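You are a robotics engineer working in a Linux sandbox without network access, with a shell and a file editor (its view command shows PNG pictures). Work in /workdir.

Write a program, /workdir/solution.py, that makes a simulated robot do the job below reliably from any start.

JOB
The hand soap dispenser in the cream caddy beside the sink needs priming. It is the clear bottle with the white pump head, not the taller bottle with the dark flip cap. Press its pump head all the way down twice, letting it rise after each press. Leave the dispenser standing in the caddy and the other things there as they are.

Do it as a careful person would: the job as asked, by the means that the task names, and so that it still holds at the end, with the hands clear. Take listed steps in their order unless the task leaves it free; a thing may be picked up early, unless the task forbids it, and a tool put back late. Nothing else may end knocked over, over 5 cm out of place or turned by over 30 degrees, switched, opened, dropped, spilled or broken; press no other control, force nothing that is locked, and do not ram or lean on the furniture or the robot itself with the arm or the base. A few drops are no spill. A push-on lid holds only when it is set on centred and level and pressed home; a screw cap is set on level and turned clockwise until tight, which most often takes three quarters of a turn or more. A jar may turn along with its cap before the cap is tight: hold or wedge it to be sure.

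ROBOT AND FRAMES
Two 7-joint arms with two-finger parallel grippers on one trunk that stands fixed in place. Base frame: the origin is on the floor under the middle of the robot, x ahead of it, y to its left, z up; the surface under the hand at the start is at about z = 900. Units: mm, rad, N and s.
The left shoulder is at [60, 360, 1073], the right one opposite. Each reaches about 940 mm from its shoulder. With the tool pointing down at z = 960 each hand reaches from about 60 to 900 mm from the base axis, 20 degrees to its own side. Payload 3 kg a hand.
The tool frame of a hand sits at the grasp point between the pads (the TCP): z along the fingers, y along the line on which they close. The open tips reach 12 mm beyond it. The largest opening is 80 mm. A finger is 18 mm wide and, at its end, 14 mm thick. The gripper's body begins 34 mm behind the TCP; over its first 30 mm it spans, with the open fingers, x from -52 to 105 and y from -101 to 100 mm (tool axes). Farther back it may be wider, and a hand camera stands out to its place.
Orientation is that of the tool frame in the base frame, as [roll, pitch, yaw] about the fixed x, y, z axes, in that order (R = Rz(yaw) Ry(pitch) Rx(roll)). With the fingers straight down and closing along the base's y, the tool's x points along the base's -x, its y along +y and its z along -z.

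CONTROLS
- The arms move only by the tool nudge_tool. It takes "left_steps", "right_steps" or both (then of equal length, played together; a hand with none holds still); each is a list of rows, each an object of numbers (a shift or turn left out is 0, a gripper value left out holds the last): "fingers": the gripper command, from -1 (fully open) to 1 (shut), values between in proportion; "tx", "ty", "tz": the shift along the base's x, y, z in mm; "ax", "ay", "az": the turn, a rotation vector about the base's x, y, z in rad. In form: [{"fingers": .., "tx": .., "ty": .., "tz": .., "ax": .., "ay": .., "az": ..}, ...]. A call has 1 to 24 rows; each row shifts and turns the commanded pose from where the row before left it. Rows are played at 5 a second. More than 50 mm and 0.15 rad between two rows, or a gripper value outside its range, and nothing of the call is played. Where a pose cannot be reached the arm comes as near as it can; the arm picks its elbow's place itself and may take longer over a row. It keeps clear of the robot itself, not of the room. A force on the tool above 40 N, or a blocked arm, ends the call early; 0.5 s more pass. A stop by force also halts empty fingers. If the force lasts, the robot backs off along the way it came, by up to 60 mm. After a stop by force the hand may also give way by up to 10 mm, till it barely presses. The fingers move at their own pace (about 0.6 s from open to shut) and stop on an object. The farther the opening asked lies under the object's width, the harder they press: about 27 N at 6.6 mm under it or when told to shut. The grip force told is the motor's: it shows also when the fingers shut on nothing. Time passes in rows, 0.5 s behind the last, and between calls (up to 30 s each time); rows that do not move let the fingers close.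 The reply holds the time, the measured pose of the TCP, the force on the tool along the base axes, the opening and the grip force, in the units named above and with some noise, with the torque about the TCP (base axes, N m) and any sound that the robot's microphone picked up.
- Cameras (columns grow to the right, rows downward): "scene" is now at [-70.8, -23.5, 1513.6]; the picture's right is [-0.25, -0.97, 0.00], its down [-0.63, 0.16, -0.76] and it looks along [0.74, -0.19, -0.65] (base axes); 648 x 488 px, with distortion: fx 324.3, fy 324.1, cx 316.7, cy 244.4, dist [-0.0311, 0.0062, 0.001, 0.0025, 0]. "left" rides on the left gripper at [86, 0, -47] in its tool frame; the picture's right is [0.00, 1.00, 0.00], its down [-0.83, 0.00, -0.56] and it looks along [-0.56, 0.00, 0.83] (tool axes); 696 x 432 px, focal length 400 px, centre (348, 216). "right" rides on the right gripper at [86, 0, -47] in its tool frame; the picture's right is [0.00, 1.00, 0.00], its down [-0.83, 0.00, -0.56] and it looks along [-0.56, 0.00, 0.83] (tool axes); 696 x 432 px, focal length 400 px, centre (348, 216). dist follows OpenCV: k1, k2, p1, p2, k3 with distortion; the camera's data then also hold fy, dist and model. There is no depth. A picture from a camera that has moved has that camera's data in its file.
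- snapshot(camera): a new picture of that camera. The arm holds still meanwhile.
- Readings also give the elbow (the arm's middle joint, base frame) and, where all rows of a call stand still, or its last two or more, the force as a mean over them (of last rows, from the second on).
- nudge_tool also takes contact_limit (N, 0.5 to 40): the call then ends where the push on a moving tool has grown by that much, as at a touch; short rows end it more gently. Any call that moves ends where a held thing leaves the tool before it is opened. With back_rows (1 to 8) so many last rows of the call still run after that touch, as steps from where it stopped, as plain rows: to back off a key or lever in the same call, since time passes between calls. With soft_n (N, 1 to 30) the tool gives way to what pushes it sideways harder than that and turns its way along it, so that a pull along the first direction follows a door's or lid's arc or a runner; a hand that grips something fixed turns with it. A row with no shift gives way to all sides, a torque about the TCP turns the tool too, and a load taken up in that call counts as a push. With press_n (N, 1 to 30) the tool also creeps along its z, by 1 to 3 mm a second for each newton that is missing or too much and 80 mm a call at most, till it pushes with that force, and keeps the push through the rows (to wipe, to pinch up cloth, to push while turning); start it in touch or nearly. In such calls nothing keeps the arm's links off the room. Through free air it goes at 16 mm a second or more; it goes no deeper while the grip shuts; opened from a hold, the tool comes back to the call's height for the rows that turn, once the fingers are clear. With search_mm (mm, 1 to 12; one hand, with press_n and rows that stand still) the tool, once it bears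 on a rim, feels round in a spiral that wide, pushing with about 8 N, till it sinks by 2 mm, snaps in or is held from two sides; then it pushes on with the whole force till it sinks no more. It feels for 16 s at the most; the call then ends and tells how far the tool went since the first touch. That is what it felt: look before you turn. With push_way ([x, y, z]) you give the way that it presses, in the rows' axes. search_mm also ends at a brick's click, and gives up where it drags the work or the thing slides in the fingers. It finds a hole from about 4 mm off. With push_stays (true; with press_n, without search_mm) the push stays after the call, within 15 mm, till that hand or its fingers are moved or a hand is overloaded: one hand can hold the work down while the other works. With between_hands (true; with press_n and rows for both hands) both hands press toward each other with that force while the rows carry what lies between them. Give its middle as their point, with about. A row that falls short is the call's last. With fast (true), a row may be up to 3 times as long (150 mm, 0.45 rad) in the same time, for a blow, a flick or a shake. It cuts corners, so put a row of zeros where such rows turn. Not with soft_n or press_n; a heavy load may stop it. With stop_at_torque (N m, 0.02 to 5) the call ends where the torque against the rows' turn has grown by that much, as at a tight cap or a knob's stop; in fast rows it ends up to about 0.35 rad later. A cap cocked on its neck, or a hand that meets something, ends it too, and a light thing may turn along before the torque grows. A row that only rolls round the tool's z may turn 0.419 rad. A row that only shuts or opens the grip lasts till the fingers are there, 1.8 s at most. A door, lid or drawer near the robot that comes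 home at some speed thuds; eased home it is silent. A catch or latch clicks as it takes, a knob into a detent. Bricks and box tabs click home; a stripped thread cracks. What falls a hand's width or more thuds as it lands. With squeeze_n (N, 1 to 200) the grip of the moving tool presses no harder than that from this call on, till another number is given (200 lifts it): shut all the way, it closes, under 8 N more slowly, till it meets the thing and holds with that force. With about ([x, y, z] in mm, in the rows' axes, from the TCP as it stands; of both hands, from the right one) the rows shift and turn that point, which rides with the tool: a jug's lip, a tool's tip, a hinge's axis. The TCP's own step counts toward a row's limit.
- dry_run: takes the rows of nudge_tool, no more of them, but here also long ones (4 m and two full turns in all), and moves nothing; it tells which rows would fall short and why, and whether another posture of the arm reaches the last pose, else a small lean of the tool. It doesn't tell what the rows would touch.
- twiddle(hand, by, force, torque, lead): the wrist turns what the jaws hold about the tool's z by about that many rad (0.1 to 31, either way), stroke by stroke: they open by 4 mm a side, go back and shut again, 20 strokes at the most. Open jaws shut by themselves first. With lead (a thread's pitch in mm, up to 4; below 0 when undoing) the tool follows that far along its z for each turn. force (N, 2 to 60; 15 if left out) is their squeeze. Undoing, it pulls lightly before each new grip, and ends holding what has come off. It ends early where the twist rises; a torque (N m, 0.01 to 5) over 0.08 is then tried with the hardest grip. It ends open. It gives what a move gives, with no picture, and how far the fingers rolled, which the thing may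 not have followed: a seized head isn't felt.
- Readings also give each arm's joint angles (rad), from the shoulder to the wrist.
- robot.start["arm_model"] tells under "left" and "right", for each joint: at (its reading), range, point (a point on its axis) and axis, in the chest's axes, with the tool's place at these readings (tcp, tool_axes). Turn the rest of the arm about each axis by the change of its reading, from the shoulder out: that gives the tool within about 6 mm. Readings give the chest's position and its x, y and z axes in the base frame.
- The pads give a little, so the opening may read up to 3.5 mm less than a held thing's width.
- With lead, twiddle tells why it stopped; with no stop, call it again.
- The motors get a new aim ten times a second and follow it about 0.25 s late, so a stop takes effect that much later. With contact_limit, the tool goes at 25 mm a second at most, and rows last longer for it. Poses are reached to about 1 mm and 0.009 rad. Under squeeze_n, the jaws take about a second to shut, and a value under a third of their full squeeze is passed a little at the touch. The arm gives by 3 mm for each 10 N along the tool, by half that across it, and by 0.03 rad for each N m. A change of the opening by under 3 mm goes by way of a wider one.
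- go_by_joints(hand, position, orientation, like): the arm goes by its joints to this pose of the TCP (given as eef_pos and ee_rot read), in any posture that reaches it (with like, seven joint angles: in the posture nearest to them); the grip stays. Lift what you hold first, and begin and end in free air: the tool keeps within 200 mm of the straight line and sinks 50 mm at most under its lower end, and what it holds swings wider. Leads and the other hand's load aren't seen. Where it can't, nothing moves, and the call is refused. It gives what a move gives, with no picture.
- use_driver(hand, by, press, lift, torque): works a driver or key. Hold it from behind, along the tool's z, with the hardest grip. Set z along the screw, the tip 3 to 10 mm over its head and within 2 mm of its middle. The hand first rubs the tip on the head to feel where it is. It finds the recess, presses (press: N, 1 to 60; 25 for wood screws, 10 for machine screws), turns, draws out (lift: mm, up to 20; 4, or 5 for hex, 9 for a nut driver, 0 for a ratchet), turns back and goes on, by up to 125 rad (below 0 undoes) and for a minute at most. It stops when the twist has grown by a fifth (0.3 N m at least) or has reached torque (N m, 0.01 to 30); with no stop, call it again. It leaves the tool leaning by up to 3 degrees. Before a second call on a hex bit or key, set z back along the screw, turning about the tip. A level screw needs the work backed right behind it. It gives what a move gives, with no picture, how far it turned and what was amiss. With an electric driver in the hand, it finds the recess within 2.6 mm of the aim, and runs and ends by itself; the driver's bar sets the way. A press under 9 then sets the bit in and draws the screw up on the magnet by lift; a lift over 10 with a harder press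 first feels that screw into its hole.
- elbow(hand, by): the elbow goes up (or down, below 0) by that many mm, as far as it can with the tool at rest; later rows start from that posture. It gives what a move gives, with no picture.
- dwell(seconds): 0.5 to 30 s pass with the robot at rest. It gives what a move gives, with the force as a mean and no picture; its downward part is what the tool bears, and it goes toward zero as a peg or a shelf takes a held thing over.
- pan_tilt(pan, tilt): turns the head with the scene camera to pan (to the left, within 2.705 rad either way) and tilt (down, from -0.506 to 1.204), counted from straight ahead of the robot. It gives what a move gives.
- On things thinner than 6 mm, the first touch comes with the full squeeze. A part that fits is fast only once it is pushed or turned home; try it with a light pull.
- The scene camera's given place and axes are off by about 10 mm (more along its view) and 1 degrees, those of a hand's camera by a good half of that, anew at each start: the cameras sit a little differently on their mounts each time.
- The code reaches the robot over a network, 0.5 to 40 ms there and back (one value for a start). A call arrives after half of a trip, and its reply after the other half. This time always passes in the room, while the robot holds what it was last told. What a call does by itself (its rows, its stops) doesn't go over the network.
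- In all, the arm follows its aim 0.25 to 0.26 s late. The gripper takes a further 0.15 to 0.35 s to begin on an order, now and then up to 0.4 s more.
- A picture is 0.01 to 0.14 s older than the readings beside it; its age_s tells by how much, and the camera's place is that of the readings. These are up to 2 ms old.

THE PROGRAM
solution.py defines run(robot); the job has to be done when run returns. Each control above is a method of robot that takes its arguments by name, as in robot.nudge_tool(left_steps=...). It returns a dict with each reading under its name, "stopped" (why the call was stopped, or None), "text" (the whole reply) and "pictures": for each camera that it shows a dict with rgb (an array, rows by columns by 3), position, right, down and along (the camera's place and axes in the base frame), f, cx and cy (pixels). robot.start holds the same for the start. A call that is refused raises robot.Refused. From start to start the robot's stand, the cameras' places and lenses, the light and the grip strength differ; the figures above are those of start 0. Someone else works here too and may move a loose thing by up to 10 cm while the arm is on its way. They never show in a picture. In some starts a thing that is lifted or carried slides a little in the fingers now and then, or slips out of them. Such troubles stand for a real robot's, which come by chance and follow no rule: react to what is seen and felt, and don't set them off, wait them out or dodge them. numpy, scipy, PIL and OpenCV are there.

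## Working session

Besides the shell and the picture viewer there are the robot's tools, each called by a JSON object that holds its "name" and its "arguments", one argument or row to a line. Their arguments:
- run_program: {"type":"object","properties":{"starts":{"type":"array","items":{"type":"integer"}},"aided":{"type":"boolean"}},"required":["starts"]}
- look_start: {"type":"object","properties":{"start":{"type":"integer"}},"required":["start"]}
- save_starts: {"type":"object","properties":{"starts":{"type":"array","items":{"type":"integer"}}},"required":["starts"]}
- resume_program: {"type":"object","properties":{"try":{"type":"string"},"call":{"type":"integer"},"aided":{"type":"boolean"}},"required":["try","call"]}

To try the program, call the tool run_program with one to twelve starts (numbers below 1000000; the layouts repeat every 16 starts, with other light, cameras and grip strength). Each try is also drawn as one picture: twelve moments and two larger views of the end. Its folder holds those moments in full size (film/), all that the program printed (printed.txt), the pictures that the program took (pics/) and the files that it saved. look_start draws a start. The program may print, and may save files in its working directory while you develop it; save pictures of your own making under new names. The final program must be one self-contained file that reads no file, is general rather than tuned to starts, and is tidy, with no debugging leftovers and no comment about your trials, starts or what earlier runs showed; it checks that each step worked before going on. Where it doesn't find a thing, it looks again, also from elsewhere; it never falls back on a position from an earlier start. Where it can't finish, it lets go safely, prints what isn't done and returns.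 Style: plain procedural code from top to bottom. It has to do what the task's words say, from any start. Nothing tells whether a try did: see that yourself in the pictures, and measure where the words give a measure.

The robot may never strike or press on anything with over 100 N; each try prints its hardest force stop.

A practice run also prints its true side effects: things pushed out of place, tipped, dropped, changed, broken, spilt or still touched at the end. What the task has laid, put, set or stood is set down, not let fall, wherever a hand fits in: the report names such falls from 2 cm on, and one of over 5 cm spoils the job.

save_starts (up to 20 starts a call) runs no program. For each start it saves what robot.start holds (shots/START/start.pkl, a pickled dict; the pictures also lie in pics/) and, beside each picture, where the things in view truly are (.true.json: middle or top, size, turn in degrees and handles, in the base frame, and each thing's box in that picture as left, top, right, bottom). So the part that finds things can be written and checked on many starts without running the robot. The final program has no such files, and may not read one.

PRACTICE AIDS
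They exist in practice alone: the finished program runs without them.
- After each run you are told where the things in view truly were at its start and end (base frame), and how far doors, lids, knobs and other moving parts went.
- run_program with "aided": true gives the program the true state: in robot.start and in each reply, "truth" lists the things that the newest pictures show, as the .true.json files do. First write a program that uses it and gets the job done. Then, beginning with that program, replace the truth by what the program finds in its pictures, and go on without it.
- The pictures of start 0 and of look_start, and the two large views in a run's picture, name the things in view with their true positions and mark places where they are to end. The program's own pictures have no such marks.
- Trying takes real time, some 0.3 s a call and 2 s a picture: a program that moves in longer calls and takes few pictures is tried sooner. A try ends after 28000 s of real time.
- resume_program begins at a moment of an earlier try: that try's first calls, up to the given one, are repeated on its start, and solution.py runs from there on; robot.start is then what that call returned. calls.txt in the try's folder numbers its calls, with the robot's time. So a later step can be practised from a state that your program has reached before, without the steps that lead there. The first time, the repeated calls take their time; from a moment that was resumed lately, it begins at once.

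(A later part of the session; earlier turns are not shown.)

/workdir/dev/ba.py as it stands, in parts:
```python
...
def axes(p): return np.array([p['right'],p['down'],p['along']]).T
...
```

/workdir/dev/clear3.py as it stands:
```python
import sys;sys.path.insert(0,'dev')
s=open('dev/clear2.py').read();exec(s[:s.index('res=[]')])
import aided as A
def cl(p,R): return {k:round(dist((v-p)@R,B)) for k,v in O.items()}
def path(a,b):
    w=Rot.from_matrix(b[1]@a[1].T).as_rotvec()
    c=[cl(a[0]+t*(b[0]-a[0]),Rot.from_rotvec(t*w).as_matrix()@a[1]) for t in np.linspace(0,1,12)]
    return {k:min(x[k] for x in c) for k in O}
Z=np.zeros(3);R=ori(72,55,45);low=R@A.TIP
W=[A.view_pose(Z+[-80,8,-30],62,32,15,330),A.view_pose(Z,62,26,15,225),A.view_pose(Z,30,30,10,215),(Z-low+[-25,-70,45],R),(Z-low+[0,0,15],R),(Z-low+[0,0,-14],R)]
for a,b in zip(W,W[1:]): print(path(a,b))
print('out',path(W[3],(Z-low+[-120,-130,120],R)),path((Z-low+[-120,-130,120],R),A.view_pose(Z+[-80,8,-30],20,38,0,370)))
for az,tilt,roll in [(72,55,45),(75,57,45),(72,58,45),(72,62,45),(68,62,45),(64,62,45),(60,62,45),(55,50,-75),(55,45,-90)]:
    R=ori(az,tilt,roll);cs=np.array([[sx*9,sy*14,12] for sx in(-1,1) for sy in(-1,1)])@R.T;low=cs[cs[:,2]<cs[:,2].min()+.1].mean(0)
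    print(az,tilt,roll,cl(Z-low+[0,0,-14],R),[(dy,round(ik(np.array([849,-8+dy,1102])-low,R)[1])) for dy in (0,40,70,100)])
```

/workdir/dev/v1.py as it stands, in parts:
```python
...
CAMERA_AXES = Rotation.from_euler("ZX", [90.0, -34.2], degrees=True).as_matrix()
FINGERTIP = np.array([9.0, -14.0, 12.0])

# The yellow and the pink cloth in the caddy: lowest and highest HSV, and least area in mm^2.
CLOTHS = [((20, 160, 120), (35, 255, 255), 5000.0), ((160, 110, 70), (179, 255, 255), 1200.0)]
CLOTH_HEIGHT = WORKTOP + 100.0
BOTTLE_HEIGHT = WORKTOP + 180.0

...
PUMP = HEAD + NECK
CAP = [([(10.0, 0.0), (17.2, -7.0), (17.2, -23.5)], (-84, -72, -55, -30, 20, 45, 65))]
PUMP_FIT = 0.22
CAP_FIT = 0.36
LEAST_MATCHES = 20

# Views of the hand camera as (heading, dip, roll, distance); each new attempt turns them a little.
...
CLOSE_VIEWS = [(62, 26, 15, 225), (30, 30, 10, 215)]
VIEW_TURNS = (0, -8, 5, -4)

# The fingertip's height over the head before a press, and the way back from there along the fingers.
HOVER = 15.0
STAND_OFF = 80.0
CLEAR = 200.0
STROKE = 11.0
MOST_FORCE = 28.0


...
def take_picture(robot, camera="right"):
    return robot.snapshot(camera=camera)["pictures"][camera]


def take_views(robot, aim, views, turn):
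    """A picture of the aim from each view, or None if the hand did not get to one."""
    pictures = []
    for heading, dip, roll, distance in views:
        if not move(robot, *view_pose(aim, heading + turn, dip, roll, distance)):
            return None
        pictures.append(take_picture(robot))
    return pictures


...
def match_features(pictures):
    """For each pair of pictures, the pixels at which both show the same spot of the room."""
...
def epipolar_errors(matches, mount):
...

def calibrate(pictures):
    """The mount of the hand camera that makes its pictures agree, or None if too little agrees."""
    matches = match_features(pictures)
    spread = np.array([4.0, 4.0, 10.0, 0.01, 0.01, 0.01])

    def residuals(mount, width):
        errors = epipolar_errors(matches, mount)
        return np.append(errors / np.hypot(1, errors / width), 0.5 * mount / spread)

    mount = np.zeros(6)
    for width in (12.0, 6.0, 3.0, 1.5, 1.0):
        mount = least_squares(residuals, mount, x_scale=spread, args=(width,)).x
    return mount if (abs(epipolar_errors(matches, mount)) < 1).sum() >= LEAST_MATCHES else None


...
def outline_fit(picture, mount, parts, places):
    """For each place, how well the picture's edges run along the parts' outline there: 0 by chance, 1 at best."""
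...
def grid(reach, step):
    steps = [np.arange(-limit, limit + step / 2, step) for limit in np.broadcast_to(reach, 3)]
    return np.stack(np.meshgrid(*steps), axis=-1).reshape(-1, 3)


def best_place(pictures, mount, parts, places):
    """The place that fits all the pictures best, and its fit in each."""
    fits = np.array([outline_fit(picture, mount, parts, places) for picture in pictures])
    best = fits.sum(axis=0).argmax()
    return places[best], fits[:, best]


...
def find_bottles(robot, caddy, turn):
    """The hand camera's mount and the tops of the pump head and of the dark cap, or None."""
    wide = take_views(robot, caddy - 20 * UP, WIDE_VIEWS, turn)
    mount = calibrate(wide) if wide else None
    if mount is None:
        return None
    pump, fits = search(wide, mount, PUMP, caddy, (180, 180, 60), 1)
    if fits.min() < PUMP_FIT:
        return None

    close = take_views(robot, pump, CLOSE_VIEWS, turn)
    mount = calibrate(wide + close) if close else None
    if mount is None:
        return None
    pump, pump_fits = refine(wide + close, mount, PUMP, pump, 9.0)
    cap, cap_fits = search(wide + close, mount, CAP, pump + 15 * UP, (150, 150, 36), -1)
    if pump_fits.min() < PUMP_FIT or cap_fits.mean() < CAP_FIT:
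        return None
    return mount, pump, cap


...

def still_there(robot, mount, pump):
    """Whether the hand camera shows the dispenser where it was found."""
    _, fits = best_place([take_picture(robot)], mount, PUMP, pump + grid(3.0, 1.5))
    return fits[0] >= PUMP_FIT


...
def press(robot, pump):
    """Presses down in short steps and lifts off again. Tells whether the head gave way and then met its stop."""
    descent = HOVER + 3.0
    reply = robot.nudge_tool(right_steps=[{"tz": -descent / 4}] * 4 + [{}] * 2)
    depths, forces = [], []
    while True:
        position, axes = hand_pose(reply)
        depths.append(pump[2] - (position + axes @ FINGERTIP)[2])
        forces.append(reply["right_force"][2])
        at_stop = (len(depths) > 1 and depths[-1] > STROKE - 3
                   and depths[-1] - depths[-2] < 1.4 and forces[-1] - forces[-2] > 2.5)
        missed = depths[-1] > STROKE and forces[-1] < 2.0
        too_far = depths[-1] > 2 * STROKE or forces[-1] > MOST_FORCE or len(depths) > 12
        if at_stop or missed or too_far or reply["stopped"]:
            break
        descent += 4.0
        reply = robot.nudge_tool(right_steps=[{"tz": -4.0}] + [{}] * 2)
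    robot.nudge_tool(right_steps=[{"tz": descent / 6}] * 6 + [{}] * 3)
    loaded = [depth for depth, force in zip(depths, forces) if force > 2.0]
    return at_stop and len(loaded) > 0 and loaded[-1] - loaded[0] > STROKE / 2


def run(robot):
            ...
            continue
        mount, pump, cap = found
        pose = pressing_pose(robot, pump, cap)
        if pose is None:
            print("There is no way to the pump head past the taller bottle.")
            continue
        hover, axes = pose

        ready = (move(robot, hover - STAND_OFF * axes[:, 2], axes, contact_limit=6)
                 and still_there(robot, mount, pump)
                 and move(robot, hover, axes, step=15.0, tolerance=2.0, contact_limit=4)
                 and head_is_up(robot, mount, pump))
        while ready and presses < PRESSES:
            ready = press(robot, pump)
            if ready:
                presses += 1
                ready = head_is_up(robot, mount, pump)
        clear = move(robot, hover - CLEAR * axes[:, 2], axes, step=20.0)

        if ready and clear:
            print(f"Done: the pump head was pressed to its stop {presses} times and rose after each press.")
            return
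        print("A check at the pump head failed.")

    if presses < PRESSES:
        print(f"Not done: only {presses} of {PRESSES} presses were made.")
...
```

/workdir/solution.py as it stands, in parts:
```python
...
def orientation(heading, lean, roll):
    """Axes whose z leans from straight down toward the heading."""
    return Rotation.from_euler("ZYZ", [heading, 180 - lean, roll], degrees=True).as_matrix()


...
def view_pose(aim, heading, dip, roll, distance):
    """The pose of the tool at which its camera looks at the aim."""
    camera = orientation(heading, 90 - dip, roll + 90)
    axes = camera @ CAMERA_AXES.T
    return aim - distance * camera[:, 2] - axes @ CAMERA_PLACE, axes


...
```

```bash
cd /workdir; cat > dev/clear4.py <<'E'
import sys;sys.path.insert(0,'dev');sys.path.insert(0,'.')
s=open('dev/clear3.py').read();exec(s[:s.index('Z=np.zeros')])
import solution as S
Z=np.zeros(3)
for lean in (57,62):
    R=S.orientation(72,lean,45);hover=Z+15*S.UP-R@S.FINGERTIP
    print((R.T@np.array([-34,-105,25.])).round())
    for so in ([0,0,-80],[25,-25,-105]):
        st=hover+R@np.array(so);print(lean,so,(st+R@S.FINGERTIP).round())
        for turn in (0,-8,5): print('  close->stand',turn,path(S.view_pose(Z,30+turn,30,10,215),(st,R)))
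        print('  stand->hover',path((st,R),(hover,R)))
        cam=st+R@S.CAMERA_PLACE;A_=R@S.CAMERA_AXES
        for q in ([0,0,0],[0,0,-46],[-75,8,16],[-75,8,-8]):
            l=(np.array(q)-cam)@A_;print('   px',(l[:2]/l[2]*400+[348,216]).round(),end='')
        print()
    print('  out',path((hover,R),(hover-200*R[:,2],R)),path((st,R),(hover-200*R[:,2],R)))
E
python dev/clear4.py
```

```text
[  28.  -28. -106.]
57 [0, 0, -80] [-21. -64.  59.]
  close->stand 0 {'cap': 76, 'flip': 75, 'bonsai': 78, 'wall': 50, 'cloth': 100}
  close->stand -8 {'cap': 73, 'flip': 71, 'bonsai': 78, 'wall': 50, 'cloth': 100}
  close->stand 5 {'cap': 77, 'flip': 76, 'bonsai': 78, 'wall': 50, 'cloth': 100}
  stand->hover {'cap': 30, 'flip': 25, 'bonsai': 57, 'wall': 47, 'cloth': 53}
   px [291. 150.]   px [227.  64.]   px [462.  26.]   px [411. -35.]
57 [25, -25, -105] [ -33. -102.   43.]
  close->stand 0 {'cap': 78, 'flip': 79, 'bonsai': 104, 'wall': 58, 'cloth': 92}
  close->stand -8 {'cap': 74, 'flip': 74, 'bonsai': 104, 'wall': 58, 'cloth': 92}
  close->stand 5 {'cap': 81, 'flip': 83, 'bonsai': 103, 'wall': 58, 'cloth': 92}
  stand->hover {'cap': 30, 'flip': 25, 'bonsai': 57, 'wall': 48, 'cloth': 53}
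   px [352. 175.]   px [298. 103.]   px [503.  88.]   px [462.  40.]
  out {'cap': 30, 'flip': 25, 'bonsai': 57, 'wall': 47, 'cloth': 53} {'cap': 90, 'flip': 104, 'bonsai': 104, 'wall': 58, 'cloth': 92}
[  21.  -21. -109.]
62 [0, 0, -80] [-22. -67.  53.]
  close->stand 0 {'cap': 74, 'flip': 75, 'bonsai': 85, 'wall': 51, 'cloth': 86}
  close->stand -8 {'cap': 72, 'flip': 71, 'bonsai': 85, 'wall': 51, 'cloth': 86}
  close->stand 5 {'cap': 76, 'flip': 77, 'bonsai': 85, 'wall': 51, 'cloth': 86}
  stand->hover {'cap': 29, 'flip': 25, 'bonsai': 59, 'wall': 49, 'cloth': 47}
   px [289. 150.]   px [218.  61.]   px [465.  30.]   px [413. -34.]
62 [25, -25, -105] [ -34. -104.   33.]
  close->stand 0 {'cap': 76, 'flip': 79, 'bonsai': 109, 'wall': 59, 'cloth': 76}
  close->stand -8 {'cap': 72, 'flip': 74, 'bonsai': 111, 'wall': 59, 'cloth': 76}
  close->stand 5 {'cap': 79, 'flip': 83, 'bonsai': 107, 'wall': 59, 'cloth': 76}
  stand->hover {'cap': 29, 'flip': 25, 'bonsai': 59, 'wall': 49, 'cloth': 47}
   px [351. 176.]   px [293. 102.]   px [505.  91.]   px [464.  42.]
  out {'cap': 29, 'flip': 25, 'bonsai': 59, 'wall': 49, 'cloth': 47} {'cap': 89, 'flip': 105, 'bonsai': 112, 'wall': 59, 'cloth': 76}
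```

```bash
cd /workdir; python - <<'E'
s=open('dev/v1.py').read()
def rep(a,b):
    global s
    assert s.count(a)==1,(s.count(a),a)
    s=s.replace(a,b)
rep("VIEW_TURNS = (0, -8, 5, -4)","VIEW_TURNS = (0, -4, 5, -8)")
rep('''# The fingertip's height over the head before a press, and the way back from there along the fingers.
HOVER = 15.0
STAND_OFF = 80.0
CLEAR = 200.0
STROKE = 11.0
MOST_FORCE = 28.0
''','''# The fingertip hovers over the head before and after a press. From there, in the tool frame,
# lie the place for the last look before going in and the place where the hand is clear.
HOVER = 15.0
STAND_OFF = np.array([25.0, -25.0, -105.0])
CLEAR = np.array([0.0, 0.0, -200.0])

# The pump's travel, the force that tells of a touch, and the force beyond which a press is given up.
STROKE = 11.0
TOUCH_FORCE = 2.0
MOST_FORCE = 28.0
''')
rep('''PUMP_FIT = 0.22
CAP_FIT = 0.36
LEAST_MATCHES = 20
''','''LEAST_FIT = 0.22
LEAST_CAP_FIT = 0.36
''')
s=s.replace("PUMP_FIT","LEAST_FIT").replace("< CAP_FIT","< LEAST_CAP_FIT")
rep('''FINGERTIP = np.array([9.0, -14.0, 12.0])
''','''FINGERTIP = np.array([9.0, -14.0, 12.0])

# How far a camera tends to sit from its given place (mm, rad), and the matches needed to tell.
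MOUNT_SPREAD = np.array([4.0, 4.0, 10.0, 0.01, 0.01, 0.01])
LEAST_MATCHES = 20
''')
rep('''def calibrate(pictures):
    """The mount of the hand camera that makes its pictures agree, or None if too little agrees."""
    matches = match_features(pictures)
    spread = np.array([4.0, 4.0, 10.0, 0.01, 0.01, 0.01])

    def residuals(mount, width):
        errors = epipolar_errors(matches, mount)
        return np.append(errors / np.hypot(1, errors / width), 0.5 * mount / spread)

    mount = np.zeros(6)
    for width in (12.0, 6.0, 3.0, 1.5, 1.0):
        mount = least_squares(residuals, mount, x_scale=spread, args=(width,)).x
''','''def mount_residuals(mount, matches, width):
    """The matches' errors, levelling off at the given width, and a weak pull toward no offset."""
    errors = epipolar_errors(matches, mount)
    return np.append(errors / np.hypot(1, errors / width), 0.5 * mount / MOUNT_SPREAD)


def calibrate(pictures):
    """The mount of the hand camera that makes its pictures agree, or None if too little agrees."""
    matches = match_features(pictures)
    mount = np.zeros(6)
    for width in (12.0, 6.0, 3.0, 1.5, 1.0):
        mount = least_squares(mount_residuals, mount, x_scale=MOUNT_SPREAD, args=(matches, width)).x
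''')
rep("or None if the hand did not get to one.","or None if the hand did not get near one.")
rep("heading + turn, dip, roll, distance)):","heading + turn, dip, roll, distance), tolerance=40.0):")
rep('''def still_there(robot, mount, pump):
    """Whether the hand camera shows the dispenser where it was found."""
    _, fits = best_place([take_picture(robot)], mount, PUMP, pump + grid(3.0, 1.5))
    return fits[0] >= LEAST_FIT
''','''def still_there(robot, mount, pump, cap):
    """Whether the hand camera shows both bottles where they were found."""
    picture = take_picture(robot)
    return all(outline_fit(picture, mount, parts, place + grid(3.0, 1.5)).max() >= LEAST_FIT
               for parts, place in ((PUMP, pump), (CAP, cap)))
''')
rep("still_there(robot, mount, pump)\n","still_there(robot, mount, pump, cap)\n")
rep("hover - STAND_OFF * axes[:, 2]","hover + axes @ STAND_OFF")
rep("hover - CLEAR * axes[:, 2]","hover + axes @ CLEAR")
rep("forces[-1] < 2.0","forces[-1] < TOUCH_FORCE")
rep("if force > 2.0]","if force > TOUCH_FORCE]")
open('dev/v2.py','w').write(s)
E
cat dev/v2.py > solution.py; cat >> solution.py <<'E'

VIEW_TURNS = (12, 0)
_move = move
def move(robot, position, axes, hand="right", **kw):
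    class R:
        dwell = staticmethod(robot.dwell)
        def nudge_tool(s, **k):
            r = robot.nudge_tool(**k)
            print(hand[0], (np.array(r[hand + '_eef_pos']) - position).round().astype(int), [x[:24] for x in r if 'reach' in x or 'lean' in x], end=' ')
            return r
    return _move(R(), position, axes, hand, **kw)
E
```

```text
(no output)
```

{"name": "run_program", "arguments": {
  "starts": [2],
  "aided": true
}}

```text
start 2: the program ran to its end; ended at 88 s after 68 calls; force stops 0; side effects: none; picture: runs/011_start2/film.png
truly, at the start (base frame, mm): hand soap pump middle [848.0, -11.0, 1082.0], slid to -0.0 (shut 0.0, open 11.0)
truly, at the end (base frame, mm): hand soap pump middle [848.0, -11.0, 1082.0], slid to -0.0 (shut 0.0, open 11.0); flip cap middle [795.0, 17.0, 1113.0], turned to 138.1 degrees (shut 0.0, open 150.0); bonsai crown middle [1023.0, -55.0, 1229.0], turned to -0.0 degrees (shut 0.0, open 8.0); cleaning cloth middle [731.0, -54.0, 992.0]; scouring sponge middle [832.0, -85.0, 958.0]; washing-up liquid bottle middle [773.0, -1.0, 1005.0], turned 0.0 degrees; hand soap bottle middle [848.0, -8.0, 984.0], turned -90.0 degrees; scouring sponge middle [835.0, -84.0, 922.0]; sink caddy middle [805.0, -17.0, 952.0], turned -90.0 degrees; sponge cloth middle [821.0, 60.0, 963.0]; scouring sponge middle [764.0, 46.0, 951.0]; potted bonsai middle [1024.0, -13.0, 1044.0], turned -90.0 degrees; small glass bottle middle [859.0, 66.0, 966.0], turned -90.0 degrees; concrete planter middle [1024.0, -13.0, 975.0], turned -90.0 degrees
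truly, parts that move: hand soap pump slides from 0 (shut) to 11 (open) mm: -0 at the start, -0 to 11 on the way, -0 at the end; hob power key slides from 0 (shut) to 2 (open) mm: -0 at the start, -0 to -0 on the way, -0 at the end; hob minus key slides from 0 (shut) to 2 (open) mm: -0 at the start, -0 to -0 on the way, -0 at the end; flip cap turns from 0 (shut) to 150 (open) degrees: 138 at the start, 138 to 138.1 on the way, 138.1 at the end; bonsai crown turns from 0 (shut) to 8 (open) degrees: -0 at the start, -0 to -0 on the way, -0 at the end; tap spout turns from 0 (shut) to 50 (open) degrees: 0 at the start, 0 to 0 on the way, 0 at the end
r [ 0 -1  0] [] l [0 1 0] [] r [1 3 0] [] r [-1 -1  1] [] r [-2  0  0] [] r [-41 -31  18] ['right hand out of reach,'] r [-40 -30  17] ['right hand out of reach,'] r [-39 -29  16] ['right hand out of reach,'] The pump head and the dark cap were not both seen clearly.
r [0 0 0] [] l [0 0 0] [] r [2 1 2] [] r [-1  0  0] [] r [ 0 -1  0] [] r [0 1 1] [] r [ 0 -1  0] [] r [ 0  1 -1] [] r [ 0 -1  1] [] r [ 0  1 -1] [] Done: the pump head was pressed to its stop 2 times and rose after each press.
```

```bash
cd /workdir; cp dev/v2.py solution.py; awk '{ if (length($0)>120) print FILENAME": "FNR": "length($0) }' solution.py; grep -nE "open\(|pickle|truth|import" solution.py; sed -n 1,60p solution.py; sed -n '/^def still_there/,$p' solution.py
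```

```text
8:import itertools
10:import cv2
11:import numpy as np
12:from numpy.linalg import norm
13:from scipy.ndimage import map_coordinates
14:from scipy.optimize import least_squares
15:from scipy.spatial.transform import Rotation
"""Primes the hand soap dispenser in the caddy by pressing its pump head twice.

The head camera finds the caddy by the cloths in it. The right hand's camera then locates the
white pump head, and the dark cap of the taller bottle, by their outlines in several views.
A corner of the shut fingers presses the head until it feels the stop, and lets it rise again.
Lengths are in mm and forces in N; headings, dips, leans and rolls are in degrees.
"""
import itertools

import cv2
import numpy as np
from numpy.linalg import norm
from scipy.ndimage import map_coordinates
from scipy.optimize import least_squares
from scipy.spatial.transform import Rotation

PRESSES = 2
UP = np.array([0.0, 0.0, 1.0])
WORKTOP = 900.0

# The hand camera, and the corner of the shut fingers that presses, in the tool frame.
CAMERA_PLACE = np.array([86.0, 0.0, -47.0])
CAMERA_AXES = Rotation.from_euler("ZX", [90.0, -34.2], degrees=True).as_matrix()
FINGERTIP = np.array([9.0, -14.0, 12.0])

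# How far a camera tends to sit from its given place (mm, rad), and the matches needed to tell.
MOUNT_SPREAD = np.array([4.0, 4.0, 10.0, 0.01, 0.01, 0.01])
LEAST_MATCHES = 20

# The yellow and the pink cloth in the caddy: lowest and highest HSV, and least area in mm^2.
CLOTHS = [((20, 160, 120), (35, 255, 255), 5000.0), ((160, 110, 70), (179, 255, 255), 1200.0)]
CLOTH_HEIGHT = WORKTOP + 100.0
BOTTLE_HEIGHT = WORKTOP + 180.0

# Round parts: their rims as (radius, height from the top), and the angles at which
# their outline is sampled (0 at the sides, 90 on top).
HEAD = [([(10.0, 0.0), (12.3, -1.5), (12.0, -4.0), (7.0, -9.6)], (-40, -10, 20, 45, 62, 74, 85))]
NECK = [([(8.0, -21.0), (8.0, -27.0)], ()),
        ([(15.8, -27.7), (15.8, -46.0)], (-84, -72, -55, -30, 30, 55))]
PUMP = HEAD + NECK
CAP = [([(10.0, 0.0), (17.2, -7.0), (17.2, -23.5)], (-84, -72, -55, -30, 20, 45, 65))]
LEAST_FIT = 0.22
LEAST_CAP_FIT = 0.36

# Views of the hand camera as (heading, dip, roll, distance); each new attempt turns them a little.
WIDE_VIEWS = [(20, 38, 0, 370), (42, 38, -10, 350), (62, 32, 15, 330)]
CLOSE_VIEWS = [(62, 26, 15, 225), (30, 30, 10, 215)]
VIEW_TURNS = (0, -4, 5, -8)

# The fingertip hovers over the head before and after a press. From there, in the tool frame,
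# lie the place for the last look before going in and the place where the hand is clear.
HOVER = 15.0
STAND_OFF = np.array([25.0, -25.0, -105.0])
CLEAR = np.array([0.0, 0.0, -200.0])

# The pump's travel, the force that tells of a touch, and the force beyond which a press is given up.
STROKE = 11.0
TOUCH_FORCE = 2.0
MOST_FORCE = 28.0

def still_there(robot, mount, pump, cap):
    """Whether the hand camera shows both bottles where they were found."""
    picture = take_picture(robot)
    return all(outline_fit(picture, mount, parts, place + grid(3.0, 1.5)).max() >= LEAST_FIT
               for parts, place in ((PUMP, pump), (CAP, cap)))


def head_is_up(robot, mount, pump):
    """Whether the dispenser stands where it was found, with its head fully risen; waits a little for that."""
    for _ in range(3):
        pictures = [take_picture(robot)]
        neck, neck_fit = best_place(pictures, mount, NECK, pump + grid(4.5, 1.5))
        head, head_fit = best_place(pictures, mount, HEAD, neck + grid((1.0, 1.0, 15.0), 0.5))
        if min(neck_fit[0], head_fit[0]) >= LEAST_FIT and head[2] > neck[2] - 3:
            return True
        robot.dwell(seconds=1.0)
    return False


def press(robot, pump):
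    """Presses down in short steps and lifts off again. Tells whether the head gave way and then met its stop."""
    descent = HOVER + 3.0
    reply = robot.nudge_tool(right_steps=[{"tz": -descent / 4}] * 4 + [{}] * 2)
    depths, forces = [], []
    while True:
        position, axes = hand_pose(reply)
        depths.append(pump[2] - (position + axes @ FINGERTIP)[2])
        forces.append(reply["right_force"][2])
        at_stop = (len(depths) > 1 and depths[-1] > STROKE - 3
                   and depths[-1] - depths[-2] < 1.4 and forces[-1] - forces[-2] > 2.5)
        missed = depths[-1] > STROKE and forces[-1] < TOUCH_FORCE
        too_far = depths[-1] > 2 * STROKE or forces[-1] > MOST_FORCE or len(depths) > 12
        if at_stop or missed or too_far or reply["stopped"]:
            break
        descent += 4.0
        reply = robot.nudge_tool(right_steps=[{"tz": -4.0}] + [{}] * 2)
    robot.nudge_tool(right_steps=[{"tz": descent / 6}] * 6 + [{}] * 3)
    loaded = [depth for depth, force in zip(depths, forces) if force > TOUCH_FORCE]
    return at_stop and len(loaded) > 0 and loaded[-1] - loaded[0] > STROKE / 2


def run(robot):
    presses = 0
    for turn in VIEW_TURNS:
        caddy = find_caddy(robot)
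        if caddy is None or not make_room(robot, caddy):
            print("The caddy was not found, or the hands could not make room.")
            continue
        found = find_bottles(robot, caddy, turn)
        if found is None:
            print("The pump head and the dark cap were not both seen clearly.")
            continue
        mount, pump, cap = found
        pose = pressing_pose(robot, pump, cap)
        if pose is None:
            print("There is no way to the pump head past the taller bottle.")
            continue
        hover, axes = pose

        ready = (move(robot, hover + axes @ STAND_OFF, axes, contact_limit=6)
                 and still_there(robot, mount, pump, cap)
                 and move(robot, hover, axes, step=15.0, tolerance=2.0, contact_limit=4)
                 and head_is_up(robot, mount, pump))
        while ready and presses < PRESSES:
            ready = press(robot, pump)
            if ready:
                presses += 1
                ready = head_is_up(robot, mount, pump)
        clear = move(robot, hover + axes @ CLEAR, axes, step=20.0)

        if ready and clear:
            print(f"Done: the pump head was pressed to its stop {presses} times and rose after each press.")
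            return
        print("A check at the pump head failed.")

    if presses < PRESSES:
        print(f"Not done: only {presses} of {PRESSES} presses were made.")
    else:
        print("Both presses were made, but it is not confirmed that the head rose and the hand is clear.")
```

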